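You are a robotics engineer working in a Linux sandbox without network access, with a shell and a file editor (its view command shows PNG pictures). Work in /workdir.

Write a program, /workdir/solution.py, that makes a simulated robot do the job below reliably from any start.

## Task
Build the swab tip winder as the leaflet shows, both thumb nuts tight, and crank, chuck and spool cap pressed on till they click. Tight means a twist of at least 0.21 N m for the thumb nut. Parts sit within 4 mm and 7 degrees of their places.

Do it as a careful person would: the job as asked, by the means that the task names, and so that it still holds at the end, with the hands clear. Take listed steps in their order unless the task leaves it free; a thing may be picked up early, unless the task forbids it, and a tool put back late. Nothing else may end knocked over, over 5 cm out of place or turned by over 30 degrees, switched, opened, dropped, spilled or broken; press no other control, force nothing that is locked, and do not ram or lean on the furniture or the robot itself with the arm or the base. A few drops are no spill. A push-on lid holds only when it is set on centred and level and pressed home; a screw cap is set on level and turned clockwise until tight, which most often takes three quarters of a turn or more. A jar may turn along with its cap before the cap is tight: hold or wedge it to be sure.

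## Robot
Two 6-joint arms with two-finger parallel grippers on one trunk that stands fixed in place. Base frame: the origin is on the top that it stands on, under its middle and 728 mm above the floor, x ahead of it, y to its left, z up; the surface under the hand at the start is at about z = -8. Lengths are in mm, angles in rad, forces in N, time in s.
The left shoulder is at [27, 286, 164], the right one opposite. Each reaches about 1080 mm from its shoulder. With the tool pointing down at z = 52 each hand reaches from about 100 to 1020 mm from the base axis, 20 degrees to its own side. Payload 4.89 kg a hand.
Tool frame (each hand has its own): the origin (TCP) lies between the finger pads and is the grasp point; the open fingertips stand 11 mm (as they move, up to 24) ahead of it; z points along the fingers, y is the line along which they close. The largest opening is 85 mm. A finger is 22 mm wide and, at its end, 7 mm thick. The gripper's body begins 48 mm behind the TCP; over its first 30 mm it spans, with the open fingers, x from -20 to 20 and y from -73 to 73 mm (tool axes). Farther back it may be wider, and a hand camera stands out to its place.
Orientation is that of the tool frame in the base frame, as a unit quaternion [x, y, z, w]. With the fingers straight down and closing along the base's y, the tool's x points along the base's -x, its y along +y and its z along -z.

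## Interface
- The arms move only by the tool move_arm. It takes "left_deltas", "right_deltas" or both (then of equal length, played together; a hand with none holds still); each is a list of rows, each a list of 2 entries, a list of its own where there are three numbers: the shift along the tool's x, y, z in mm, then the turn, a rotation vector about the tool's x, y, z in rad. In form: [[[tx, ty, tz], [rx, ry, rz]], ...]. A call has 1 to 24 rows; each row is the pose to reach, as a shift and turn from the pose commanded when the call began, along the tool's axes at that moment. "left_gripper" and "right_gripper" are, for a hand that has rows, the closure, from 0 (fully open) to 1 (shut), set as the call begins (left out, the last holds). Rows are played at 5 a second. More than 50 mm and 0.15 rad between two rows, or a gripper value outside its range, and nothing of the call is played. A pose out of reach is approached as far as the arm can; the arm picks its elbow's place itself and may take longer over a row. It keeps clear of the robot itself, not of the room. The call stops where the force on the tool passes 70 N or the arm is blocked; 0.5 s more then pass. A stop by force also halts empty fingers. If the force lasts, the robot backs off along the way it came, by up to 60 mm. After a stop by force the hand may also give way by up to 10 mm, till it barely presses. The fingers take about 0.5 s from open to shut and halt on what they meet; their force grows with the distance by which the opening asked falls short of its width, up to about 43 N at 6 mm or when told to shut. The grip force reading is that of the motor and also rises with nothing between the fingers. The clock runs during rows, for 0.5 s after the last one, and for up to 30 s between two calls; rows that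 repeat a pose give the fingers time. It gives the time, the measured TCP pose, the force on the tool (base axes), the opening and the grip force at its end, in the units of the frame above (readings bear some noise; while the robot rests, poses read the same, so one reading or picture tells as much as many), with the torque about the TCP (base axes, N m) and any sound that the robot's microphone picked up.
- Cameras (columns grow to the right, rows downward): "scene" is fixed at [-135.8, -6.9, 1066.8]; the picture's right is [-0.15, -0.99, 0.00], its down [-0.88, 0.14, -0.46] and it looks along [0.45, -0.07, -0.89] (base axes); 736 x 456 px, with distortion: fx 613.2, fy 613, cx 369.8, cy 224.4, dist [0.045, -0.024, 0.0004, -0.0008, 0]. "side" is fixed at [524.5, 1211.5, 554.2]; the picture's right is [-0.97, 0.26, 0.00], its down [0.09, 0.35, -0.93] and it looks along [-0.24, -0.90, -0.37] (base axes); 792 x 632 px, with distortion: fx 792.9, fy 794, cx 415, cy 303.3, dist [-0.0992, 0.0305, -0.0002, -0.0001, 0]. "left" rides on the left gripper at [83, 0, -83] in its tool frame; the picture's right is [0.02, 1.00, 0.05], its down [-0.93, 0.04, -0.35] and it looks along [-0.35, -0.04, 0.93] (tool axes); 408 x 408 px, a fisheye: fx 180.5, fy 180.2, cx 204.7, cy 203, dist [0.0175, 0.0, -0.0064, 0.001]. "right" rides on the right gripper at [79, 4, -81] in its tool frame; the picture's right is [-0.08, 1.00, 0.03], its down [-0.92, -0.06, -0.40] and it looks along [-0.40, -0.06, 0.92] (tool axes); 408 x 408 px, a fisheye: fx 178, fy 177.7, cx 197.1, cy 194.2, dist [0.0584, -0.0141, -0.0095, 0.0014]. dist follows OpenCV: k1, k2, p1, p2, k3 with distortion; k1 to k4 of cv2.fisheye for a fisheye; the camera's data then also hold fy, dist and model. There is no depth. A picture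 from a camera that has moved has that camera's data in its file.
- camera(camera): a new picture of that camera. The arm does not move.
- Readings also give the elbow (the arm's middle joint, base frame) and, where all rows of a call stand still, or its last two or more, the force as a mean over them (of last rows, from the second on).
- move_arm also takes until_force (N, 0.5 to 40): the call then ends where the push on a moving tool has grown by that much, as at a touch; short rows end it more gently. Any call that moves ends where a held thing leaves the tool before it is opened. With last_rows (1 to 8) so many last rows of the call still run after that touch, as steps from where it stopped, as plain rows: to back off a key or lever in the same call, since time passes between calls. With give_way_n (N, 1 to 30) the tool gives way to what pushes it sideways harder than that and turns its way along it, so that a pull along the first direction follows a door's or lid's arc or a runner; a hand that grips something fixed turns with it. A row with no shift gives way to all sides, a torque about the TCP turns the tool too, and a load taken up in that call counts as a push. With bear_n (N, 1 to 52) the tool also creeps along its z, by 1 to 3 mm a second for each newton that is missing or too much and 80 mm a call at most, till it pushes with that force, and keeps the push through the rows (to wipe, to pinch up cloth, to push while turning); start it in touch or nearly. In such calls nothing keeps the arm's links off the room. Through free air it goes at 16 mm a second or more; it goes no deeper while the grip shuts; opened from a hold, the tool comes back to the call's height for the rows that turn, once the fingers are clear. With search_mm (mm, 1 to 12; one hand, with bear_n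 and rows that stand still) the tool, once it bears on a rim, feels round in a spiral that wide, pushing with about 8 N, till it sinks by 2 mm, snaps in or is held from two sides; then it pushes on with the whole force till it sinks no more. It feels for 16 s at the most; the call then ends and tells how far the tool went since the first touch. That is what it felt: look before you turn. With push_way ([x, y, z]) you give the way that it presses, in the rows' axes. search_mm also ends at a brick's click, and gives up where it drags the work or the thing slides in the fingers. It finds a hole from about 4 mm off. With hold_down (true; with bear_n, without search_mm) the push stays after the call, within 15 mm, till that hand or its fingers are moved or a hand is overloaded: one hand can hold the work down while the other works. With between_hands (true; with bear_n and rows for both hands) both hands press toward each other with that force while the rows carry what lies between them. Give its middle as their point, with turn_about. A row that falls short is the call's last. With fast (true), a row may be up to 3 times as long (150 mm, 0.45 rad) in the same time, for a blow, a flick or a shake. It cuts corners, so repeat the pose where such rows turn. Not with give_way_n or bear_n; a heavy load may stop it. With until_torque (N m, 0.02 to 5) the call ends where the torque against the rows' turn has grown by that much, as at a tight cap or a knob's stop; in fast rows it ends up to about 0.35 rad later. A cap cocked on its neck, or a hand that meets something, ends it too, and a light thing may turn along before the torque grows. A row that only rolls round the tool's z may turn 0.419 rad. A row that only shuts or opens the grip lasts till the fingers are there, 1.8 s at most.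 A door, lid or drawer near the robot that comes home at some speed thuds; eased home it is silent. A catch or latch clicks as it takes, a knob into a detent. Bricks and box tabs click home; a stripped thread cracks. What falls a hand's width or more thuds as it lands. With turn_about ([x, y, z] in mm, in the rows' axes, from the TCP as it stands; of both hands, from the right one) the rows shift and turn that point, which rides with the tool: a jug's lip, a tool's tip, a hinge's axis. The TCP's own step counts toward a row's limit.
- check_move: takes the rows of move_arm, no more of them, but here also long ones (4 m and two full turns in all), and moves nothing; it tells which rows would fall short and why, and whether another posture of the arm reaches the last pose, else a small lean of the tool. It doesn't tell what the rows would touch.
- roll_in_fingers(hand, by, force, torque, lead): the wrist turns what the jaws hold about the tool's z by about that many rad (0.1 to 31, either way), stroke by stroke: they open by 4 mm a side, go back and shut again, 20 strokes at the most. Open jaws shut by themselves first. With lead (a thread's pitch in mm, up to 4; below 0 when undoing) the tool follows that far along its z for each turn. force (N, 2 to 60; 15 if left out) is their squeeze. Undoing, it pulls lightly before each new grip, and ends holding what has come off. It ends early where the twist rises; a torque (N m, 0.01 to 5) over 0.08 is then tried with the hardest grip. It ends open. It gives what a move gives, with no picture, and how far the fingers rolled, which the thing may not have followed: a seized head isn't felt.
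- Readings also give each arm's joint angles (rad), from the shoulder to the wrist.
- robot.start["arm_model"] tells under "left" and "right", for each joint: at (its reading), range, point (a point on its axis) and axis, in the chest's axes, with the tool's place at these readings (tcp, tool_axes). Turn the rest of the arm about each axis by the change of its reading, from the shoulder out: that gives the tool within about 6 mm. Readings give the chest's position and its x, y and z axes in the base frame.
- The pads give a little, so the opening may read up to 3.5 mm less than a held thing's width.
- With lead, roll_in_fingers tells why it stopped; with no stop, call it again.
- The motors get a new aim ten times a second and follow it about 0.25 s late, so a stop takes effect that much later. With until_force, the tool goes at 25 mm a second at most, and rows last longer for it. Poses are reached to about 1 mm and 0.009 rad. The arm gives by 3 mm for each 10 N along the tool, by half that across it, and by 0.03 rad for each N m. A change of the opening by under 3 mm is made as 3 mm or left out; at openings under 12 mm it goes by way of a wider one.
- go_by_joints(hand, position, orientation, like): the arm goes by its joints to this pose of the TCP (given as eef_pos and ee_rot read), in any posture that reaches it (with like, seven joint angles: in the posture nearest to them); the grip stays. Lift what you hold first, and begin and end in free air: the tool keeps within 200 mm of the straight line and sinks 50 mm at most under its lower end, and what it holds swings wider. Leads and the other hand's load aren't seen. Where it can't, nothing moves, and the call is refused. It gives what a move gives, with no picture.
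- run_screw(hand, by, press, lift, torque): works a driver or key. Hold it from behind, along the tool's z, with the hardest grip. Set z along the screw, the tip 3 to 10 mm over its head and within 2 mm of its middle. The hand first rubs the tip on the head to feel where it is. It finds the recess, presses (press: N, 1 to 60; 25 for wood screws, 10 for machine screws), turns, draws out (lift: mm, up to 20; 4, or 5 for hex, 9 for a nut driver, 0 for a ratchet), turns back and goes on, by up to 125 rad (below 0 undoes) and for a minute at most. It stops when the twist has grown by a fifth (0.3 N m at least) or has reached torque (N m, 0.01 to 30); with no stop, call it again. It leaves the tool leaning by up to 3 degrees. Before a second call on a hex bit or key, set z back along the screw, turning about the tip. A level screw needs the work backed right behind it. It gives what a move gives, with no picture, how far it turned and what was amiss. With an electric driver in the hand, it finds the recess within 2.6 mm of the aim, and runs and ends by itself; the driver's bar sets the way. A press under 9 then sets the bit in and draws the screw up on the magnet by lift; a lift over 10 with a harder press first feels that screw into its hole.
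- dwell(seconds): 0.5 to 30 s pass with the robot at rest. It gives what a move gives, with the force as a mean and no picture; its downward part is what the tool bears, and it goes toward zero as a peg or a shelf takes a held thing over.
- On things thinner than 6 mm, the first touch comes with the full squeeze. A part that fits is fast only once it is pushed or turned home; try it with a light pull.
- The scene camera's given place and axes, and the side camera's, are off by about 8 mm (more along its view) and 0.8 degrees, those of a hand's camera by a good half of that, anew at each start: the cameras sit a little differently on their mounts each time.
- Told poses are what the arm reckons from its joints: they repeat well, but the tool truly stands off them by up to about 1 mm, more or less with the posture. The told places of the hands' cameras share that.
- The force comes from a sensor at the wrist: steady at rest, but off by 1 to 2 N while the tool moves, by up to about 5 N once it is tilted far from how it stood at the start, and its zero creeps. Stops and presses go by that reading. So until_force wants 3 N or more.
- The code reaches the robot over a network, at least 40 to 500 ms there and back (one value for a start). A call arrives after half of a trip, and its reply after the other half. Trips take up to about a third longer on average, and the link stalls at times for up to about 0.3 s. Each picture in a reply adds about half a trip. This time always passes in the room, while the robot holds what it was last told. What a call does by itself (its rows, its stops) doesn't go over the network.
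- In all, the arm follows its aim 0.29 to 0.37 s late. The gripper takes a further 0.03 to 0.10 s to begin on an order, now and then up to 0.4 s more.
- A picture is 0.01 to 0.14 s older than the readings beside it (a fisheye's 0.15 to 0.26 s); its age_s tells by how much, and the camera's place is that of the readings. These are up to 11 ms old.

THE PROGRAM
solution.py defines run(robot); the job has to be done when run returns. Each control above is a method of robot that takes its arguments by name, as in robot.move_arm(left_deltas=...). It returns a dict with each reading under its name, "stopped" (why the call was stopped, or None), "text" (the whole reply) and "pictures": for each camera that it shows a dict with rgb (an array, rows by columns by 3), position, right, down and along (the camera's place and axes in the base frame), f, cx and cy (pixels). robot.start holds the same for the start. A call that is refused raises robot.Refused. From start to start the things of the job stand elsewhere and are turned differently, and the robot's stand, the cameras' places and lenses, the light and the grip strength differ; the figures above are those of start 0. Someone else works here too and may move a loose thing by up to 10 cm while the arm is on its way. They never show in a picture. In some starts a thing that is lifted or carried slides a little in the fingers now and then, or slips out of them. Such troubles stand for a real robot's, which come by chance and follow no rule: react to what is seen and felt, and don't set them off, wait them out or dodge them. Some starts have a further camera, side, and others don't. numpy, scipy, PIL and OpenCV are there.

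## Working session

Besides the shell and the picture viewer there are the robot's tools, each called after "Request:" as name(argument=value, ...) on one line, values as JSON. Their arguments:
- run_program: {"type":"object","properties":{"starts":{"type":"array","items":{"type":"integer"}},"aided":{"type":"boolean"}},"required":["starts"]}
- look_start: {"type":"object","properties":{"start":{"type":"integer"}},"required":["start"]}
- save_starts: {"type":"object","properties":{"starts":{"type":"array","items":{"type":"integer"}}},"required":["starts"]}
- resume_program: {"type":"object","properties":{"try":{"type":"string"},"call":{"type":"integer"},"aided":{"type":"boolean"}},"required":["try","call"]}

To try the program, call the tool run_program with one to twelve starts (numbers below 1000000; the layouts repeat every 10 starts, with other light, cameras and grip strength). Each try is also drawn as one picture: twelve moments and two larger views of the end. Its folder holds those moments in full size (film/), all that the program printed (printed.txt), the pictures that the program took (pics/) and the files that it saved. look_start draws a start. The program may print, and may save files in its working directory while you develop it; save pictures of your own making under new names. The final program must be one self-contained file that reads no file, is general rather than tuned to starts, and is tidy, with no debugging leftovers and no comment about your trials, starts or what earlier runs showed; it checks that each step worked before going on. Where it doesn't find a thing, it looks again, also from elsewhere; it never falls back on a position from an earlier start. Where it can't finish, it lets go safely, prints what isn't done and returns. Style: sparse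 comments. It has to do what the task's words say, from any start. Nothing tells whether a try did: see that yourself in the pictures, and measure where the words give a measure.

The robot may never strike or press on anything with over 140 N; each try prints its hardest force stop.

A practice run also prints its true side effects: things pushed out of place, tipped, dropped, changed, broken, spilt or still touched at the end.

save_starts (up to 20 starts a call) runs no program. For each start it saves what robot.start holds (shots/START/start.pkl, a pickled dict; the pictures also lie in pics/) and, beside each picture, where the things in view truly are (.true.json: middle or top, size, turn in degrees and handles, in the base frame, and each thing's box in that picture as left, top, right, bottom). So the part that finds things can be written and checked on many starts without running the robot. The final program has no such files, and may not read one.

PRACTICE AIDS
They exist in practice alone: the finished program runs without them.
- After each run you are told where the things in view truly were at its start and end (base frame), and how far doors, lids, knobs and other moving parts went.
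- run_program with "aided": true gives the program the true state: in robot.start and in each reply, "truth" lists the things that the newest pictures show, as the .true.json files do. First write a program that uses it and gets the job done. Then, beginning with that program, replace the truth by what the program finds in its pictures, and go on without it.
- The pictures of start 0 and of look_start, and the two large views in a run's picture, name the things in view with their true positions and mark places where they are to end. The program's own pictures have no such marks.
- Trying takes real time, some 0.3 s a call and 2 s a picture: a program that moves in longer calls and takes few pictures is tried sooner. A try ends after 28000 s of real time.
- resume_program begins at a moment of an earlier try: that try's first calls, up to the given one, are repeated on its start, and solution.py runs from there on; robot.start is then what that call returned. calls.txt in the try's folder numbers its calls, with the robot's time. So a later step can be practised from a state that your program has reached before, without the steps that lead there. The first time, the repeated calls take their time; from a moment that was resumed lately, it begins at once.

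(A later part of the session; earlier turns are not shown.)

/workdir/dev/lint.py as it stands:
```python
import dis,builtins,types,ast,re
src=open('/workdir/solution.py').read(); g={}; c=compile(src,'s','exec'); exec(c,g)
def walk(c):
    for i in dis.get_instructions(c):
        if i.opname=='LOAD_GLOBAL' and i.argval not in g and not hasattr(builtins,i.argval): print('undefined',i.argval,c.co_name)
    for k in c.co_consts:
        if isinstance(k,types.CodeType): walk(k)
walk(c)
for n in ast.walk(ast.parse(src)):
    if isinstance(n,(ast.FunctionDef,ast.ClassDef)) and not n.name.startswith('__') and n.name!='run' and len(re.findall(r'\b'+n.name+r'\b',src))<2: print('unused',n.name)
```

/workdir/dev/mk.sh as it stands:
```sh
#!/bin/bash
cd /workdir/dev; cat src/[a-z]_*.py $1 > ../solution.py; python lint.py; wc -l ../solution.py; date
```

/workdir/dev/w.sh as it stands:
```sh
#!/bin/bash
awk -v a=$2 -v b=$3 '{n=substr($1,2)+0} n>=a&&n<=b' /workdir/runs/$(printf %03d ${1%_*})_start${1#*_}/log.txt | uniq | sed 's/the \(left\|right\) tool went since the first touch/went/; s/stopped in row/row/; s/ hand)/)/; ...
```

View /tmp/sleeves_030.png

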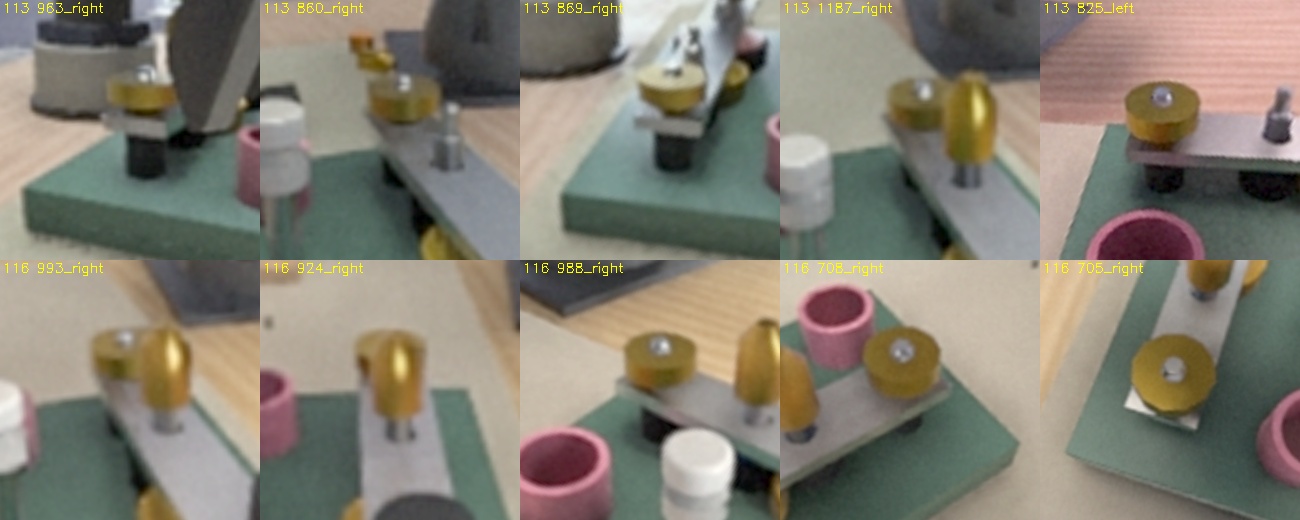

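```bash
cd /workdir/dev && cat > k20.py <<'E'
import glob,sys,numpy as np,cv2
run,a,b=sys.argv[1],int(sys.argv[2]),int(sys.argv[3]); step=int(sys.argv[4]) if len(sys.argv)>4 else 1
fs=sorted(glob.glob(f'/workdir/runs/{run}/pics/*.png'),key=lambda f:int(f.split('/')[-1].split('_')[0]))
fs=[f for f in fs if a<=int(f.split('/')[-1].split('_')[0])<=b][::step]
print(len(fs)); n=180; ims=[]
for f in fs:
    i=cv2.resize(cv2.imread(f)[::-1,::-1],(n,n),interpolation=cv2.INTER_AREA).copy(); cv2.putText(i,f.split('/')[-1][:-4],(2,12),0,.42,(0,255,255)); ims.append(i)
while len(ims)%10: ims.append(np.zeros((n,n,3),np.uint8))
cv2.imwrite('/tmp/seq.png',np.vstack([np.hstack(ims[k:k+10]) for k in range(0,len(ims),10)]))
E
python k20.py 030_start116 700 1000; cat dbg.py
```

```text
56

import pickle, time, traceback
cv2.setNumThreads(1)
_SHOTS = []; _LOG = []; WALL = {}; T0 = time.time(); _G = {}; _FILE = []
np.set_printoptions(precision=1, suppress=True, linewidth=200)
def log(*a, show=False):
    r = _G.get('rig'); line = f"#{getattr(r, 'ncall', 0)} t={r.now['time_s']:.0f} " + ' '.join(f'{x:.2f}' if isinstance(x, (float, np.floating)) else str(x) for x in a)
    open('log.txt', 'a').write(line + '\n')
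    if show: _G['n'] = _G.get('n', 0) + 1; _G['n'] < 7 and print(line[:130])
def wrap(a): return (a + PI) % (2 * PI) - PI
def _short(k): return {RED: 'red', BLUE: 'blue', IDLER: 'idler'}.get(k, k.name.split()[-1])
_call = Rig.call
def _logged(self, name, **a):
    _G['rig'] = self
    if self.now['time_s'] > _G.get('t0', 0) + 1000: raise SystemError('step too long')
    t0 = time.time(); o = _call(self, name, **a); WALL[name] = WALL.get(name, 0) + np.array([1, time.time() - t0])
    self.ncall = getattr(self, 'ncall', 2) + 1
    extra = [l for l in o['text'].split('\n') if not l.startswith(('time_s', 'left_', 'right_', 'chest', 'left joints', 'right joints', 'every row', 'pictures', 'head pan', 'taken', 'truth', 'stops so far'))]
    if extra or o['stopped']:
        txt = ' | '.join(e.split('; the commanded')[0].replace('the force on the tool changed by as much as was asked', 'touch').replace('out of reach, approached as far as the arm can', 'OOR') for e in extra)
        log('   ', name, *(f'{k}={v:.3g}' for k, v in a.items() if isinstance(v, (int, float))), '|', txt[:400], show=any(w in txt for w in ('OOR', 'blocked', '70 N', 'crack')))
        if 'short by' in txt: log('      Q', [np.round(self.joints(h), 3).tolist() for h in HANDS])
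    if name == 'camera':
        h = a['camera']; p = dict(o['pictures'][h]); b = _G.get('bench')
        p.update(hand=h, truth=o.get('truth'), tag=f"#{self.ncall} " + _G.get('tag', ''), now={k: v for k, v in self.now.items() if k.startswith(('left_', 'right_'))}, bench=self.bench)
        if h in HANDS: p.update(told=self.mounts[h].told, fix=self.mounts[h].fix)
        if b: p.update(parts=[(q.kind.name, q.pose, q.seated) for q in b.parts], plate=b.plate)
        pickle.dump(p, _FILE[0]); _SHOTS.append(dict(truth=p['truth']))
    return o
Rig.call = _logged
def _true(kind, T):
    b = _G['bench']; mid = apply(T, b.scale * kind.shape.middle)
    c = [t for t in _SHOTS[-1]['truth'] or [] if t['name'] == kind.name]
    s = f"{_short(kind)} at {mid} tilt {np.degrees(angle(T[:3, 2], EZ)):.0f}"
    if c:
        t = min(c, key=lambda t: norm(t['centre'] - mid)); s += f" TRUE d={t['centre'] - mid} tilt {t['tilt']}"
    return s + f" [shot {len(_SHOTS) - 1}]"
def _wrap(owner, name, after=None, before=None, tag=False):
    f = owner[name] if isinstance(owner, dict) else getattr(owner, name)
    def g(*a, **k):
        old = _G.get('tag', '')
        if tag: _G['tag'] = _G.get('kind', '') + ' ' + name
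        if before: before(*a, **k)
        try: r = f(*a, **k)
        except Failed as e:
            if not getattr(e, 'told', 0): e.told = 1; log('  FAILED in', name, ':', e, show=True)
            raise
        finally: _G['tag'] = old
        if after: after(r, *a, **k)
        return r
    if isinstance(owner, dict): owner[name] = g
    else: setattr(owner, name, g)
G_ = globals()
_wrap(Bench, 'calibrate', lambda r, b: (_G.update(bench=b), log('calibrated', len(r), round(b.scale * 1000), b.plate[:3, 3])), tag=True)
_wrap(Bench, 'survey', lambda r, b, *a: log('survey', len(r), show=bool(a)), tag=True)
_wrap(Bench, 'regain_plate', lambda r, b: log('REGAIN plate', b.plate[:3, 3], show=True), tag=True)
_wrap(Rig, 'travel')
_wrap(Bench, 'track_plate', lambda r, b, v: log('  plate', r, (b.plate - _G['p0'])[:2, 3], round(np.degrees(wrap(heading(b.plate[:3, 0]) - heading(_G['p0'][:3, 0]))), 2), _G['share']), lambda b, v: _G.update(p0=b.plate))
_wrap(G_, 'fit_edges', lambda r, *a, **k: _G.update(share=r[2]))
_wrap(G_, 'appraise', lambda r, *a, **k: _G.setdefault('sures', []).append(int(100 * r[1])))
_wrap(G_, 'hunt', lambda r, b, v, k, *a: log('  hunt', _true(k, r[0]) if r[0] is not None else _short(k) + ' NONE', r[1], show=r[0] is None))
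_wrap(Scene, 'refit', lambda r, *a: _G.update(sure=r[2]))
_wrap(Stock, 'inspect', lambda r, s, p: log('  inspect', len(r), _G.get('sure', 0), _true(p.kind, p.pose), show=not r), tag=True)
_wrap(Stock, 'lose', lambda r, s, p: log('  LOSE', _short(p.kind), p.last_seen, _G['tag'], show='check' in _G['tag']))
_wrap(Stock, 'check_round', tag=True); _wrap(Stock, 'locate', tag=True)
_wrap(G_, 'plan', lambda m, b, p, *a: log('  plan NONE', _short(p.kind), show=True) if m is None else log('  plan', m.hand, 'slant', round(np.degrees(m.grip.slant)), 'w', round(m.grip.width), 'final' if m.final else 'stage', 'room', b.elbow_room(m.hand, [m.pick, m.place], 50.0)))
_wrap(G_, 'draw_out', lambda r, b, p: log('  draw_out', _true(p.kind, p.pose), show=True))
def _held(t):
    c = t.held @ t.move.grip.tool; pads = (tip_reach(t.width) - 8) * EZ
    return f"held {apply(c, pads) - pads} {np.degrees(rotvec(c))} w {t.rig.width(t.hand) - t.width:.1f} " + _true(t.kind, t.tool @ t.held)
_wrap(Transfer, 'pick', lambda r, t, *a: log('  pick', _G['sures'][-1:], _held(t)), tag=True)
_wrap(Transfer, 'watch', lambda r, t: log('  watch', r, _G['sures'][-7:], _held(t)), tag=True)
for n_ in ('sink', 'press', 'tighten'):
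    _wrap(Transfer, n_, lambda r, t, *a, n_=n_, **k: log('  ' + n_, *a, (t.tool - t.goal)[:3, 3], 'F', t.rig.force(t.hand)))
_wrap(Transfer, 'let_go', None, lambda t: log('  let_go', (t.tool - t.goal)[:3, 3], 'F', t.rig.force(t.hand)))
_wrap(Transfer, 'set_aside', None, lambda t: log('  set_aside'))
_wrap(G_, 'confirm', lambda r, b, p, s, h: log('  confirm', r, _G.get('sure', 0), np.array(misfit(b, p, s)) * (1, 1, 57.3), _true(p.kind, p.pose), show=not r), tag=True)
_wrap(G_, 'install', lambda r, *a: _G.update(done=_G.get('done', 0) + 1), lambda st, s: (_G.update(kind=_short(s.kind), t0=st.bench.rig.now['time_s']), log('==', s.kind.name)))
_run = run
def run(robot):
    _FILE.append(open('shots.pkl', 'wb'))
    try: _run(robot)
    except SystemError as e: print(e, _G.get('kind'))
    except Exception: print(traceback.format_exc()[-900:])
    finally:
        print('done', _G.get('done', 0), 'sim', round(_G['rig'].now['time_s']), 'wall', round(time.time() - T0), 'cpu', round(time.process_time()), 'MB', __import__('resource').getrusage(0).ru_maxrss // 1024)
        _FILE[0].close(); pickle.dump(dict(scale=_G['bench'].scale if 'bench' in _G else 1), open('extra.pkl', 'wb'))
```

View /tmp/seq.png

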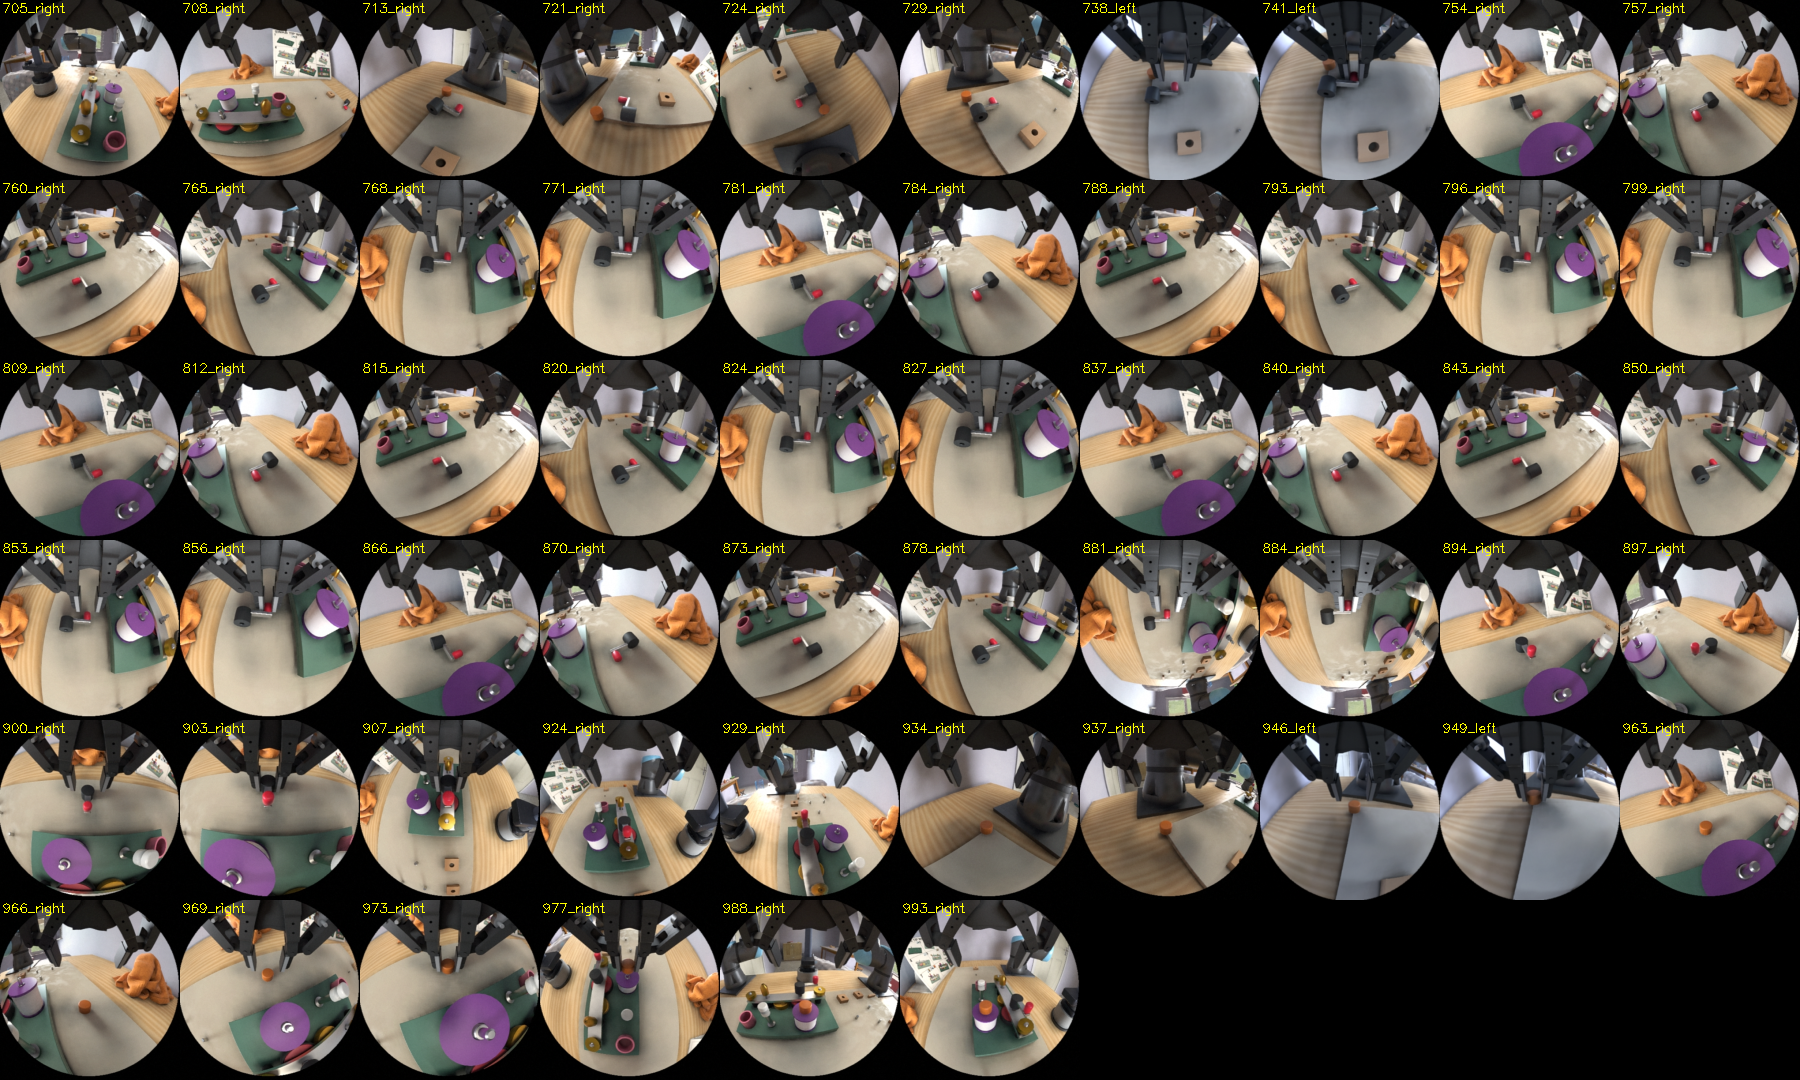

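```bash
cd /workdir/dev && cat src/c_kit.py src/h_plan.py
```

```text
# ---------------------------------------------------------------- the kit
# Drawing sizes; the kit's scale is measured. The plate's frame lies in the middle of its top face.

def stack(*layers, at=(0, 0), foot=0.0):
    """Cylinders (radius, top height, colour) on top of each other."""
    profile = [(0, foot, layers[0][2])]
    for (r, top, colour), (r_next, _, colour_next) in zip(layers, layers[1:] + ((0, 0, None),)):
        profile += [(r, foot, colour), (r, top, colour_next if r_next > r else colour)]
        foot = top
    return Lathe(*profile, (0, foot), at=at)


def wheel(r, colour):
    return Lathe((0, 0, "steel"), (4.9, 0), (4.9, 11, "yellow"), (11, 11), (11, 13, "black"), (r, 13), (r, 27), (r - 2, 28.7, colour),
                 (4.9, 28.7, "steel"), (4.9, 49.3), (3, 49.3), (3, 61), (0, 61))


def tilts(*degrees):
    return [np.array([np.sin(a), 0, np.cos(a)]) for a in np.radians(degrees)]


class Kind:
    """A sort of part: bands (half width, low, high, x) are where to grip it, rests which way is up when it lies about."""

    def __init__(self, name, tones, solids, bands, rests, is_round=True, ends_alike=False):
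        self.name, self.tones, self.shape = name, tones.split(), Shape(*solids, pitch=2.5)
        self.bands, self.rests, self.is_round, self.ends_alike = bands, rests, is_round, ends_alike


HOLES = [(-45, -25, 5.3), (40, -25, 5.3), (25, 36, 5.3), (85, 34, 18.6)]
PLATE = Shape(Box((-120, -65, -22), (120, 65, 0), "green", HOLES), pitch=2)
POSTS = Shape(stack((4, 46, "steel"), at=(-95, -25)), stack((4, 46, "steel"), at=(85, -25)), stack((5, 21, "steel"), at=(5, -25)),
              stack((4.8, 44, "steel"), (3, 54, "steel"), at=(-50, 36)), pitch=2)
BOARD_LOW, BOARD_HIGH = np.array([-385.0, -95, -34]), np.array([395.0, 185, -22])
HOLDERS = Shape(*(Box((x - 16, y - 16, -22), (x + 16, y + 16, -8), "wood") for x, y in ((-270, -45), (-190, -40), (335, 45))),
                *(Box((-364, y - 5, -22), (-316, y + 5, -10), "wood") for y in (-25, 115)),
                *(stack((r, -8, "steel"), at=(x, y), foot=-22) for x, y, r in ((-270, 85, 4), (-270, 25, 4), (-195, 45, 4), (240, 45, 2))),
                pitch=2)

RED = Kind("large red wheel", "red black", [wheel(28, "red")], [(28, 13, 27, 0), (4.9, 30, 49.3, 0)], tilts(0, 29.5, 126))
BLUE = Kind("small blue wheel", "blue black", [wheel(13, "blue")], [(13, 13, 27, 0), (4.9, 30, 49.3, 0)], tilts(0, 90, 106.5))
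IDLER = Kind("yellow idler wheel", "yellow",
             [Lathe((0, 0, "hole"), (5.3, 0, "yellow"), (20, 0), (21.5, 1.5), (21.5, 14.5), (20, 16), (5.3, 16, "hole"), (0, 16))],
             [(21.5, 1, 15, 0)], tilts(0, 90), ends_alike=True)
SLEEVE = Kind("spacer sleeve", "black", [Lathe((0, 0, "black"), (4.4, 0), (8.8, 0), (8.8, 22), (4.4, 22), (0, 22))],
              [(8.8, 0, 22, 0)], tilts(0, 90), ends_alike=True)
BRIDGE = Kind("bridge bar", "", [Box((-104, -14, 0), (104, 14, 6), "steel", [(-90, 0, 4.6), (-40, 0, 5.7), (45, 0, 5.7), (90, 0, 4.6)])],
              [(14, 0, 6, x) for x in (0, 22, -22, 50, -50)], [EZ], is_round=False, ends_alike=True)
NUT = Kind("thumb nut", "yellow", [Lathe((0, 0, "hole"), (4.2, 0, "yellow"), (8, 0), (8, 4), (14.7, 4), (14.7, 14), (4.2, 14, "hole"), (0, 14))],
           [(14.6, 4, 14, 0)], tilts(0, 31, 90, 180))
CUP = Kind("wetting cup", "pink", [Lathe((0, 0, "pink"), (18, 0), (18, 36), (14.7, 36, "hole"), (0, 36))],
           [(18, 0, 36, 0)], tilts(0, 90, 180))
POST = Kind("guide post", "", [stack((4.9, 11, "steel"), (9, 14, "steel"), (4.9, 51, "steel"), (9, 59.5, "white"), (6.5, 64, "white"),
                                     (9, 72.5, "white"))],
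            [(9, 51, 72.5, 0), (4.9, 17, 50, 0)], tilts(0, 90, 180))
SPOOL = Kind("cotton spool", "purple",
             [Lathe((0, 0, "hole"), (5.5, 0, "purple"), (23.6, 0), (23.6, 3), (21.5, 3, "white"), (21.5, 39, "purple"), (23.6, 39),
                    (23.6, 42), (5.5, 42, "hole"), (0, 42))],
             [(23.6, 0, 42, 0)], tilts(0, 90), ends_alike=True)
CHUCK = Kind("brass chuck", "yellow", [Lathe((0, 0, "black"), (3.1, 0, "yellow"), (9, 0), (9, 19), (3, 28), (0, 28))],
             [(9, 0, 19, 0)], tilts(0, 90))
CRANK = Kind("hand crank", "red black",
             [Lathe((0, 0, "black"), (3.1, 0), (11.8, 0), (11.8, 22), (0, 22)), Box((10, -5, 16.3), (42, 5, 20.5), "steel"),
              Lathe((0, 20.5, "red"), (5, 20.5), (6.6, 23.5), (6.6, 36.5), (4.5, 39), (0, 39), at=(36.2, 0))],
             [(11.8, 0, 22, 0), (6.4, 21, 38, 36.2)], tilts(0, -28, 158) + [unit((-0.15, side, 0)) for side in (-1, 1)], is_round=False)
CAP = Kind("orange spool cap", "orange", [Lathe((0, 0, "black"), (3.1, 0, "orange"), (11, 0), (11, 13), (9.3, 15), (0, 15))],
           [(11, 0, 14, 0)], tilts(0, 90, 180))


class Step:
    """A step of the leaflet: where the part's foot sits on the plate, and at what height it meets its pin or hole."""

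    def __init__(self, kind, place, meet, fit="slide", yaw=0.0):
        self.kind, self.place, self.stroke, self.fit, self.yaw = kind, np.array(place), meet - place[2], fit, yaw


STEPS = [Step(BLUE, (40, -25, -11), 0), Step(IDLER, (5, -25, 1), 21), Step(RED, (-45, -25, -11), 4),
         Step(SLEEVE, (-95, -25, 0), 46), Step(SLEEVE, (85, -25, 0), 46),
         Step(BRIDGE, (-5, -25, 22), 50),
         Step(NUT, (-95, -25, 28), 46, "screw"), Step(NUT, (85, -25, 28), 46, "screw"),
         Step(CUP, (85, 34, -11), 0), Step(POST, (25, 36, -11), 0), Step(SPOOL, (-50, 36, 0), 54),
         Step(CHUCK, (40, -25, 40), 50, "click"), Step(CRANK, (-45, -25, 40), 50, "click", PI), Step(CAP, (-50, 36, 45), 54, "click")]


# ---------------------------------------------------------------- planning grips

FAR = 1e3
SLANTS = np.radians([10, 20, 28, 35, 41, 48, 55, 62, 75, 90, 105, 118, 125, 132, 145, 160])
STAGES = [(x, 125, BOARD_HIGH[2]) for x in (-30, 40, -100, 110, -170, 180)]
PLAY = 6


class Grip:
    """A way to hold a part: the tool's pose in the part's frame and the angle between their axes; only a central one can fit it."""

    def __init__(self, tool, width, slant, cost, central):
        self.tool, self.width, self.slant, self.cost, self.central = tool, width, slant, cost, central


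def fouls(points, width):
    """Whether points of the held part, in the tool frame, are in the way of the fingers or the palm."""
    x, y, z = np.abs(points[:, 0]), np.abs(points[:, 1]) - width / 2, points[:, 2] - tip_reach(width)
    return np.any((x < 13) & (y > 1) & (y < 14 - z / 6) & (z < 1.5) | (x < 40) & (z < -41) & ((y > 1) | (z < -60)))


def side_grips(band, spin, rank):
    half, low, high, x = band
    line, reach = np.linspace((x, 0, low), (x, 0, high), 41), tip_reach(2 * half)
    for slant in (0, PI, *SLANTS, *-SLANTS):
        corner = (half - 1.8 - 11 * abs(np.cos(slant))) / max(abs(np.sin(slant)), 0.01)
        for shift, depth in {(0, min(corner, 8)), (0, 6 * abs(np.sin(slant)))} if slant % PI else ((0, 0), (-7, 0), (7, 0)):
            for tip in np.arange(low - 20, high + 20, max(2, (high - low) / 9) if slant else 1):
                tool = downward((x, 0, tip), spin, slant) @ pose((shift, 0, depth - reach))
                across, _, along = apply(inv(tool), line).T
                cover = np.mean((np.abs(across) < 11) & (along < reach) & (along > reach - 37)) * max(1, (high - low) / 20)
                if cover > 0.28:
                    cost = 0.3 * rank + abs(1 - cover) + 0.01 * abs(tip - (low + high) / 2) + 0.08 * abs(shift)
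                    yield Grip(tool, 2 * half, abs(slant), cost, abs(x) < 30 and not shift)


def end_grips(solid, scale, spin):
    length, centre = scale * np.ptp(solid.z), scale * (solid.at + (solid.z[0] + solid.z[-1]) / 2 * EZ)
    face = scale * min(solid.r[solid.z == z].max() for z in solid.z[[0, -1]])
    for side, shift, depth in itertools.product((-1, 1), (-8, -4, 0, 4, 8), {min(max(-4, 6 - face), 2.5), 2.5, 6}):
        tool = frame(centre, level(spin + side * PI / 2), -level(spin)) @ pose((shift, 0, depth - tip_reach(length)))
        yield Grip(tool, length, PI / 2, 1.5 - 0.08 * depth + 0.05 * abs(shift), False)


@lru_cache(maxsize=None)
def grips(kind, scale, spin):
    found = [g for rank, band in enumerate(kind.bands) for g in side_grips(scale * np.array(band), spin, rank)]
    found += [g for solid in kind.shape.solids if isinstance(solid, Lathe)
              for turn in ([0] if kind.is_round else (-0.6, -0.3, 0, 0.3, 0.6)) for g in end_grips(solid, scale, spin + turn)]
    return [g for g in found if not fouls(apply(inv(g.tool), scale * kind.shape.hull), g.width)]


def symmetries(kind, scale, flips=True):
    spins = [pose(turn=(0, 0, a)) for a in (np.arange(24) * PI / 12 if kind.is_round else [0])]
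    flip = turned(np.eye(4), (PI, 0, 0), (0, 0, scale * kind.shape.middle[2]))
    return np.array(spins + [S @ flip for S in spins if kind.ends_alike and flips])


@lru_cache(maxsize=None)
def hand_outline(width):
    points = np.concatenate([hand_points(width), hand_points(min(85, width + PLAY))])
    low = points[:, 2] > -8
    return sparse(points[low], 2), sparse(points[~low], 9)


def in_batches(measure, poses):
    return np.concatenate([measure(batch) for batch in np.array_split(poses, 1 + len(poses) // 200)])


def strain(bench, hand, tools):
    """The cost of taking each tool pose and rising from it; it grows where the arm is cramped or has failed before."""
    room = in_batches(lambda T: np.min([bench.elbow_room(hand, raised(T, dz), 50.0) for dz in (0, 40, 80)], 0), tools)
    costs = 0.9 * (1 - room / 60) ** 2 + 0.1 * np.maximum(0, 14 - room) + 1e-4 * norm(tools[:, :3, 3] - ARM_ROOT * MIRROR[hand])
    for snagged, snag in bench.snags:
        alike = norm((tools - snag)[:, :3, :3]).max(1) < 0.3
        costs += (norm((tools - snag)[:, :3, 3]) < 25) * (0.7 * alike + 0.4 * (snagged == hand))
    return np.where(room > 4, costs, FAR)


class Station:
    """For each hand and grip, the best tool pose at one of these like poses of a part, and its cost."""

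    def __init__(self, bench, every, stances, relief, steepest=PI, extra=0.0):
        self.costs, self.tools = np.full((2, len(every)), FAR), np.zeros((2, len(every), 4, 4))
        tools = stances @ np.array([g.tool for g in every])[:, None]
        slants, widths = np.array([(g.slant, round(g.width)) for g in every]).T
        usable = (tools[..., 2, 2] < -0.45) & (np.abs(tools[..., 2, 1]) < 0.55) & (slants <= steepest)[:, None]
        costs = (extra + 0.5 * (1 + tools[..., 2, 2]) + np.abs(tools[..., 2, 1]))[usable]
        owners, tools = np.nonzero(usable)[0], tools[usable]
        for width in set(widths[owners]):
            (tips, body), these = hand_outline(width), np.flatnonzero(widths[owners] == width)
            for points, margin, least, plenty, price in ((tips, 2, 1, 3, 0.1), (body, 6, 4, 14, 0.03), (tips, 8, -FAR, 1, 0.1)):
                gap = in_batches(lambda T: relief.gap(apply(T, points), margin), tools[these])
                costs[these] += np.where(gap > least, np.clip(price * (plenty - gap), 0, 0.3), FAR)
                these = these[gap > least]
        owners, tools, costs = (values[costs < FAR] for values in (owners, tools, costs))
        for h, hand in enumerate(HANDS):
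            total = costs + strain(bench, hand, tools)
            order = np.argsort(-total)
            self.costs[h, owners[order]], self.tools[h, owners[order]] = total[order], tools[order]


class Move:
    """One pick and place: to the seat if final, else to a spot where the part can be gripped better."""

    def __init__(self, hand, grip, pick, place, final):
        self.hand, self.grip, self.pick, self.place, self.final = hand, grip, pick, place, final


def free_spots(bench, relief):
    spots = apply(scaled(bench.rig.bench, bench.scale), STAGES)
    return sorted(spots, key=lambda p: -sum(relief.gap(p[None], margin) > -3 for margin in (24, 36, 50)))


def stopovers(bench, part, relief, spots):
    """Poses in which the part could be put down at these spots, none much further from upright than it is."""
    for spot, rest in itertools.product(spots, part.kind.rests):
        for yaw in np.arange(1 if part.kind.is_round and abs(rest[2]) > 0.99 else 8) * PI / 4:
            T = resting(part.kind, bench.scale, rest, yaw + heading(bench.plate[:3, 0]), spot)
            if rest[2] > min(part.pose[2, 2], 0.9) - 0.45 and relief.gap(apply(T, bench.scale * part.kind.shape.hull), 6) > -3:
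                yield T


def plan(bench, part, seat, steepest, direct=True):
    """The first move of the cheapest chain of moves that brings the part to its seat, or None."""
    kind, scale, relief, up = part.kind, bench.scale, bench.relief(part), part.pose[2, :3]
    spins = {0} if kind.is_round else {*np.arange(4) * PI / 4, *(round(heading(u) % PI, 2) for u in kind.rests + [up])}
    every = [g for spin in spins for turn in (0, PI)[:2 - kind.is_round] for g in grips(kind, scale, spin + turn)]
    alike, spots = symmetries(kind, scale), free_spots(bench, relief)
    # Shutting jaws swing a small lying part into line.
    skews = np.array([0, -0.35, 0.35] if kind.shape.size < 20 and abs(up[2]) < 0.3 else [0])
    here = part.pose @ pose(turn=heading(up) * kind.is_round * EZ)
    here = np.concatenate([turned(here, skew * EZ, bench.middle(part)) @ alike for skew in skews])
    for slant, stages, budget in ((0, [], 2.2), (steepest, [], 3.1), (PI, spots[:1], FAR), (PI, spots[1:3], FAR)):
        choice = [g for g in every if g.slant <= slant and (g.central or stages)]
        stations = [Station(bench, choice, here, relief, extra=np.repeat(3 * np.abs(skews), len(alike))),
                    Station(bench, choice, seat @ symmetries(kind, scale, False), relief, steepest)]
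        stations[1].costs += [2.0 * g.slant if g.central else FAR for g in choice]
        stations += [Station(bench, choice, T @ alike, relief) for T in stopovers(bench, part, relief, stages)]
        costs = (np.array([s.costs for s in stations]) + [g.cost / 2 for g in choice]).reshape(len(stations), -1)
        hops = 1.2 + np.array([(costs + row).min(1) for row in costs])
        hops[0, 1] += 0 if direct else FAR
        remaining = np.where(np.arange(len(stations)) == 1, 0, FAR)
        for _ in range(3):
            remaining = np.minimum(remaining, (hops + remaining).min(1))
        to = 1 + np.argmin((hops[0] + remaining)[1:])
        if hops[0, to] + remaining[to] < budget:
            h, g = divmod(np.argmin(costs[0] + costs[to]), len(choice))
            return Move(HANDS[h], choice[g], stations[0].tools[h, g], stations[to].tools[h, g], to == 1)
    return None
```

```bash
cd /workdir/dev && ./mk.sh dbg.py
```

```text
1966 ../solution.py
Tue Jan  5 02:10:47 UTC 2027
```

Request:
run_program(starts=[116,113], aided=true)

```text
start 116: the program ran to its end; ended at 1689 s after 833 calls; force stops 0; side effects: none; picture: runs/031_start116/film.png
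truly, at the start (base frame, mm): large red wheel middle [73.0, 102.0, 11.0], turned 100.0 degrees; yellow idler wheel middle [254.0, 136.0, 11.0], turned 3.0 degrees; small blue wheel middle [118.0, 163.0, 33.0], turned -31.0 degrees; spacer sleeve middle [209.0, 194.0, 14.0], turned 34.0 degrees; spacer sleeve middle [232.0, 338.0, 2.0], turned -45.0 degrees; bridge bar middle [236.0, 281.0, 18.0], turned -179.0 degrees; cotton spool middle [374.0, -174.0, 24.0], turned -166.0 degrees; guide post middle [336.0, -382.0, 42.0], turned -81.0 degrees; wetting cup middle [191.0, -318.0, 21.0], turned -148.0 degrees; thumb nut middle [269.0, -267.0, 10.0], turned 67.0 degrees; thumb nut middle [262.0, -204.0, 10.0], turned -26.0 degrees; hand crank middle [260.0, -435.0, 13.0], turned -85.0 degrees; brass chuck middle [146.0, -247.0, 0.0], turned -19.0 degrees; orange spool cap middle [222.0, -437.0, 11.0], turned -154.0 degrees; small orange t-shirt middle [578.0, 18.0, 23.0], its own corners (two of the hem, then the upper outer ends) [[501.0, -1.0, -7.0], [570.0, 19.0, -7.0], [641.0, -73.0, -8.0], [512.0, 84.0, -8.0]], the middle of its top edge [664.0, 7.0, -4.0], 21% lying open; tip winder leaflet middle [607.0, -343.0, 124.0], turned -86.0 degrees
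truly, at the end (base frame, mm): large red wheel middle [208.0, -20.0, 44.0], turned 109.0 degrees; yellow idler wheel middle [216.0, -70.0, 33.0], turned 121.0 degrees; small blue wheel middle [221.0, -104.0, 44.0], turned 68.0 degrees; spacer sleeve middle [201.0, 28.0, 36.0], turned -1.0 degrees; spacer sleeve middle [229.0, -148.0, 36.0], turned -42.0 degrees; bridge bar middle [214.0, -59.0, 50.0], turned -81.0 degrees; cotton spool middle [268.0, -6.0, 46.0], turned 2.0 degrees; guide post middle [279.0, -80.0, 50.0], turned -12.0 degrees; wetting cup middle [287.0, -139.0, 31.0], turned 179.0 degrees; thumb nut middle [228.0, -148.0, 60.0], turned -179.0 degrees; thumb nut middle [201.0, 28.0, 60.0], turned 91.0 degrees; hand crank middle [206.0, -6.0, 84.0], turned -82.0 degrees; brass chuck middle [221.0, -104.0, 79.0], turned -161.0 degrees; orange spool cap middle [267.0, -7.0, 76.0], turned -110.0 degrees; tip winder leaflet middle [607.0, -343.0, 124.0], turned -86.0 degrees
#755 t=1567   FAILED in pick : the orange spool cap has moved
#767 t=1587   inspect 0 0.00 cap at [ 220.7 -437.1   10.8] tilt 0 TRUE d=[76.3 46.1  0.2] tilt 0 [shot 151]
done 14 sim 1689 wall 2375 cpu 199 MB 324

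start 113: the program ran to its end; ended at 1829 s after 918 calls; force stops 0; side effects: none; picture: runs/031_start113/film.png
truly, at the start (base frame, mm): large red wheel middle [226.0, 159.0, 33.0], turned -35.0 degrees; yellow idler wheel middle [278.0, 18.0, 11.0], turned -179.0 degrees; small blue wheel middle [1.0, 127.0, 22.0], turned 14.0 degrees; spacer sleeve middle [124.0, 297.0, 3.0], turned 126.0 degrees; spacer sleeve middle [167.0, 307.0, 3.0], turned -127.0 degrees; bridge bar middle [149.0, 245.0, 18.0], turned -164.0 degrees; cotton spool middle [397.0, -228.0, 24.0], turned 165.0 degrees; guide post middle [308.0, -383.0, 42.0], turned -87.0 degrees; wetting cup middle [116.0, -302.0, 10.0], turned 53.0 degrees; thumb nut middle [196.0, -277.0, 11.0], turned -86.0 degrees; thumb nut middle [364.0, -369.0, 11.0], turned 61.0 degrees; hand crank middle [253.0, -297.0, 13.0], turned 110.0 degrees; brass chuck middle [176.0, -372.0, 12.0], turned -163.0 degrees; orange spool cap middle [184.0, -434.0, 11.0], turned -31.0 degrees; small orange t-shirt middle [513.0, 28.0, 24.0], its own corners (two of the hem, then the upper outer ends) [[438.0, 2.0, -6.0], [505.0, 29.0, -6.0], [585.0, -56.0, -7.0], [441.0, 87.0, -7.0]], the middle of its top edge [600.0, 26.0, -3.0], 21% lying open; cream assembly board middle [229.0, -77.0, 5.0], turned -75.0 degrees
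truly, at the end (base frame, mm): large red wheel middle [151.0, -46.0, 44.0], turned 69.0 degrees; yellow idler wheel middle [161.0, -93.0, 33.0], turned -65.0 degrees; small blue wheel middle [170.0, -125.0, 44.0], turned -15.0 degrees; spacer sleeve middle [140.0, 0.0, 35.0], turned 137.0 degrees; bridge bar middle [160.0, -83.0, 49.0], turned -77.0 degrees; cotton spool middle [206.0, -28.0, 45.0], turned -152.0 degrees; guide post middle [223.0, -98.0, 49.0], turned 132.0 degrees; wetting cup middle [235.0, -154.0, 31.0], turned -52.0 degrees; thumb nut middle [139.0, 0.0, 58.0], turned 13.0 degrees; thumb nut middle [179.0, -167.0, 58.0], turned 12.0 degrees; hand crank middle [147.0, -32.0, 82.0], turned -76.0 degrees; brass chuck middle [170.0, -125.0, 76.0], turned -145.0 degrees; orange spool cap middle [206.0, -28.0, 74.0], turned -95.0 degrees; tip winder leaflet middle [589.0, -353.0, 125.0], turned -73.0 degrees
#561 t=1184   FAILED in travel : the left hand was stopped on its way
#713 t=1455   FAILED in travel : the left hand was stopped on its way
done 14 sim 1829 wall 2516 cpu 210 MB 340
```

```bash
cd /workdir/dev && ./mk.sh && md5sum ../solution.py && grep -nE "==|plan|FAILED|LOSE|thud" ../runs/031_start113/log.txt | cut -d: -f2- | cut -c1-120; echo; ./w.sh 31_113 548 575; ./w.sh 31_113 700 725
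```

```text
1879 ../solution.py
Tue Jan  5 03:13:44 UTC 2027
73cf9da8201d9613ae4dfb78a784eb1f  ../solution.py
#117 t=134 == small blue wheel
#123 t=170   plan left slant 0 w 25 final room [32.4 40.6]
#144 t=198 == yellow idler wheel
#150 t=208   plan right slant 0 w 41 final room [47.9 47. ]
#180 t=252 == large red wheel
#188 t=264   plan right slant 0 w 9 final room [49.3 45.2]
#215 t=308 == spacer sleeve
#225 t=323   plan right slant 10 w 17 final room [24.4 26.4]
#249 t=362 == spacer sleeve
#255 t=371   plan right slant 0 w 17 final room [24. 34.]
#280 t=414 == bridge bar
#286 t=420   plan right slant 0 w 27 final room [32.9 47.1]
#308 t=464 == thumb nut
#318 t=483   plan left slant 0 w 28 final room [34.  40.4]
#342 t=660 == thumb nut
#356 t=681   plan right slant 0 w 28 final room [37.3 40.4]
#380 t=872 == wetting cup
#388 t=884   plan left slant 10 w 35 final room [16.7 49.9]
#415 t=930 == guide post
#425 t=947   plan left slant 0 w 17 final room [38.3 47.9]
#458 t=1004 == cotton spool
#466 t=1016   plan right slant 10 w 45 final room [22.3 46.9]
#495 t=1070 == brass chuck
#509 t=1086   plan left slant 105 w 17 stage room [13.1 30.1]
#548 t=1156   plan left slant 41 w 17 stage room [21.3 41.9]
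#561 t=1184   FAILED in travel : the left hand was stopped on its way
#561 t=1184   LOSE chuck [314.7 -89.4  12.3] 
#595 t=1233   plan right slant 90 w 17 stage room [47.1 30.7]
#624 t=1287   plan left slant 41 w 17 stage room [24.6 41.9]
#655 t=1340   plan right slant 0 w 17 final room [47.1 48. ]
#684 t=1383 == hand crank
#700 t=1409   plan left slant 90 w 23 stage room [38.  15.6]
#713 t=1455   FAILED in travel : the left hand was stopped on its way
#713 t=1455   LOSE crank [ 266.5 -275.7   12.3] 
#754 t=1524   plan right slant 145 w 23 stage room [12.2 14.7]
#785 t=1602   plan left slant 35 w 12 stage room [27.7 48.5]
#816 t=1670   plan right slant 0 w 23 final room [46.9 40.9]
#845 t=1711 == orange spool cap
#853 t=1722   plan left slant 20 w 21 stage room [14.6 51.5]
#883 t=1780   plan right slant 0 w 21 final room [46.9 46.9]

#548 t=1156 inspect 4 0.88 chuck at [311.1 -90.5 11.5] tilt 90 TRUE d=[-0.1 0.5 0.5] tilt 90 [shot 116]
#548 t=1156 plan left slant 41 w 17 stage room [21.3 41.9]
#558 t=1178 pick [86] held [ 0. 0. -0.] [0. 0. 0.] w -0.0 chuck at [310.2 -90.7 11.3] tilt 90 TRUE d=[-0.2 0.7 0.7] tilt 90 [shot 118]
#561 t=1184 | row 20 (left): the held thing left the tool
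#561 t=1184 FAILED in travel : the left hand was stopped on its way
#561 t=1184 LOSE chuck [314.7 -89.4 12.3] 

#700 t=1409 inspect 4 0.71 crank at [ 252.9 -297.6 12.2] tilt 90 TRUE d=[0.1 0.6 0.8] tilt 91 [shot 145]
#700 t=1409 plan left slant 90 w 23 stage room [38. 15.6]
#710 t=1452 pick [82] held [0.3 0.1 0. ] [ 0. -0. -0.3] w -0.3 crank at [ 252.3 -297.3 12.6] tilt 90 TRUE d=[0.7 0.3 0.4] tilt 90 [shot 147]
#713 t=1455 | row 6 (left): the held thing left the tool
#713 t=1455 FAILED in travel : the left hand was stopped on its way
#713 t=1455 LOSE crank [ 266.5 -275.7 12.3] 
```

```bash
cd /workdir/dev && awk '/== hand crank/,/== orange/' ../runs/031_start116/log.txt | cut -c1-170 | head -50; cat src/g_find.py | sed -n '/^class Stock/,$p'
```

```text
#635 t=1318 == hand crank
#653 t=1347   inspect 4 0.61 crank at [ 260.  -434.6   13. ] tilt 90 TRUE d=[-0.  -0.4  0. ] tilt 91 [shot 131]
#653 t=1347   plan left slant 90 w 23 stage room [30.8 22.9]
#665 t=1396   pick [40] held [0.4 0.2 0. ] [0. 0. 0.] w 0.3 crank at [ 260.6 -434.2   13.4] tilt 90 TRUE d=[-0.6  0.2 -0.4] tilt 90 [shot 133]
#669 t=1404     move_arm until_force=3 | stopped in row 9 (left hand): touch
#669 t=1404   let_go [0.6 0.2 1.3] F [-0.6 -1.3  0.3]
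#690 t=1439   inspect 4 0.72 crank at [357.7 -11.6  12.8] tilt 90 TRUE d=[ 0.3 -0.4  0.2] tilt 91 [shot 137]
#690 t=1439   plan right slant 41 w 13 stage room [46.8 40.2]
#696 t=1467   pick [74] held [-0.7  0.4 -0. ] [-0. -0. -0.] w -0.4 crank at [359.3 -11.4  12.3] tilt 90 TRUE d=[-0.3  0.4  0.7] tilt 91 [shot 139]
#700 t=1476     move_arm until_force=3 | stopped in row 11 (right hand): touch
#700 t=1476   let_go [-0.3 -0.1  1.2] F [ 0.7  0.7 -0.2]
#709 t=1488   inspect 2 0.75 crank at [356.5 -11.3  21.9] tilt 0 TRUE d=[0.5 0.3 1.1] tilt 0 [shot 141]
#709 t=1488   plan right slant 0 w 23 final room [32.3 46.9]
#715 t=1498   pick [75] held [0.  0.4 0. ] [-0.   0.  -0.1] w 0.3 crank at [357.4 -10.4  22.3] tilt 0 TRUE d=[-0.4 -0.6  0.7] tilt 0 [shot 143]
#719 t=1503   plate True [ 0.3 -0.2] -0.09 0.58
#719 t=1503   watch True [22, 25, 31, 56, 53, 26, 14] held [0.1 0.3 0.1] [-0.   0.1 -0.1] w 0.3 crank at [204.3  -6.  110.8] tilt 0 TRUE d=[-0.3  1.   0.2] tilt 0 [shot 1
#721 t=1508     move_arm until_force=5 | stopped in row 8 (right hand): touch
#721 t=1508   sink [0.2 0.1 1.6] F [0.5 0.  0.6]
#722 t=1510   press 20 [0.5 0.2 1.3] F [-2.4 -1.4 18.3]
#722 t=1510   let_go [0.5 0.2 1.3] F [-2.4 -1.4 18.3]
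#728 t=1519     move_arm until_force=5 | stopped in row 10 (right hand): touch
#729 t=1522     move_arm bear_n=32 | heard: snap
#729 t=1522   press 32 [ 1.   1.  18.6] F [-3.1 -6.5 32.5]
#738 t=1533   plate True [0.2 0. ] -0.00 0.79
#738 t=1533   confirm True 0.73 [ 0.9 -0.1  0. ] crank at [206.1  -5.3  83.2] tilt 0 TRUE d=[-0.1 -0.7  0.8] tilt 0 [shot 146]
#738 t=1533 == orange spool cap
class Stock:
    """Keeps track of where the loose parts are."""
    ORDER = [SPOOL, CUP, IDLER, RED, BLUE, CRANK, CAP, NUT, CHUCK, BRIDGE, POST, SLEEVE]

    def __init__(self, bench):
        self.bench = bench
        self.lost = [Part(step.kind, bench.plate @ pose(bench.scale * np.array(RACKS.get(step.kind, EZ)))) for step in STEPS]

    def take(self, views, extent=210):
        """Looks for all the parts whose places are not known."""
        bench, spots = self.bench, colour_spots(self.bench, views)
        for part in sorted(self.lost, key=lambda p: self.ORDER.index(p.kind)):
            rivals = {p.kind for p in self.lost if look_alike(p.kind, part.kind)} - {part.kind}
            T, sure = hunt(bench, views, part.kind, spots, part.last_seen, rivals, extent)
            if T is not None:
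                part.pose = T
                part.last_seen = bench.middle(part) if sure > 0.55 else part.last_seen
                self.lost.remove(part)
                bench.parts.append(part)

    def lose(self, part):
        self.bench.parts.remove(part)
        self.lost.append(part)

    def dismiss(self, part):
        self.bench.phantoms.append((part.kind, self.bench.middle(part)))
        self.lose(part)

    def inspect(self, part):
        """Fits the part to new close-ups and gives these, or none if it is not there."""
        bench, spot, views = self.bench, self.bench.middle(part), []
        hand = bench.handiest(spot)
        for hand in (hand, hand, OTHER[hand]):
            views += bench.close_ups(hand, spot, 2, [view.eye - spot for view in views] or [EZ])
            T, _, sure = Scene(bench, views, part.kind, spot, part).search(14, part.pose)
            if len(views) > 2 or len(views) == 2 and (sure < 0.15 or sure > 0.5 and min(T[2, 2], part.pose[2, 2]) > 0.999):
                break
        if sure < 0.36:
            self.dismiss(part)
            return []
        part.pose, part.doubtful = T, sure < 0.48
        if not part.doubtful:
            part.last_seen = bench.middle(part)
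            bench.rig.admit(part.last_seen)
        return views

    def check_round(self, part, views):
        """Follows the part's neighbours if the pictures show that they have been moved."""
        bench = self.bench
        for other in [p for p in bench.parts if not p.seated and 0 < norm(bench.middle(p) - bench.middle(part)) < 170]:
            spot = bench.middle(other)
            clear = [v for v in Scene(bench, views, other.kind, spot, other).views if sample(v.free, v.project(bench.cloud(other))).mean() > 0.8]
            if clear and appraise(clear, other.kind, other.pose, bench.scale)[1] < 0.12:
                other.last_seen = spot
                self.lose(other)
                self.take(views + bench.overlook(spot + ring(70, 0, 3)[0]))

    def locate(self, kind, near):
        """The loose part of this kind nearest to a point, freshly measured."""
        bench = self.bench
        for effort in range(7):
            gone = [p for p in self.lost if p.kind is kind]
            if gone and effort < 2:
                self.take(bench.overlook(gone[0].last_seen + ring(70, 0, 4)[0]))
            if any(p in self.lost for p in gone):
                self.take(bench.survey(35), 210 if effort < 3 else 1000)
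            loose = [p for p in bench.parts if p.kind is kind and not p.seated]
            part = min(loose, key=lambda p: norm(bench.middle(p) - near), default=None)
            views = part and self.inspect(part)
            if views:
                self.check_round(part, views)
                return part
        raise Failed(f"the {kind.name} was not found")
```

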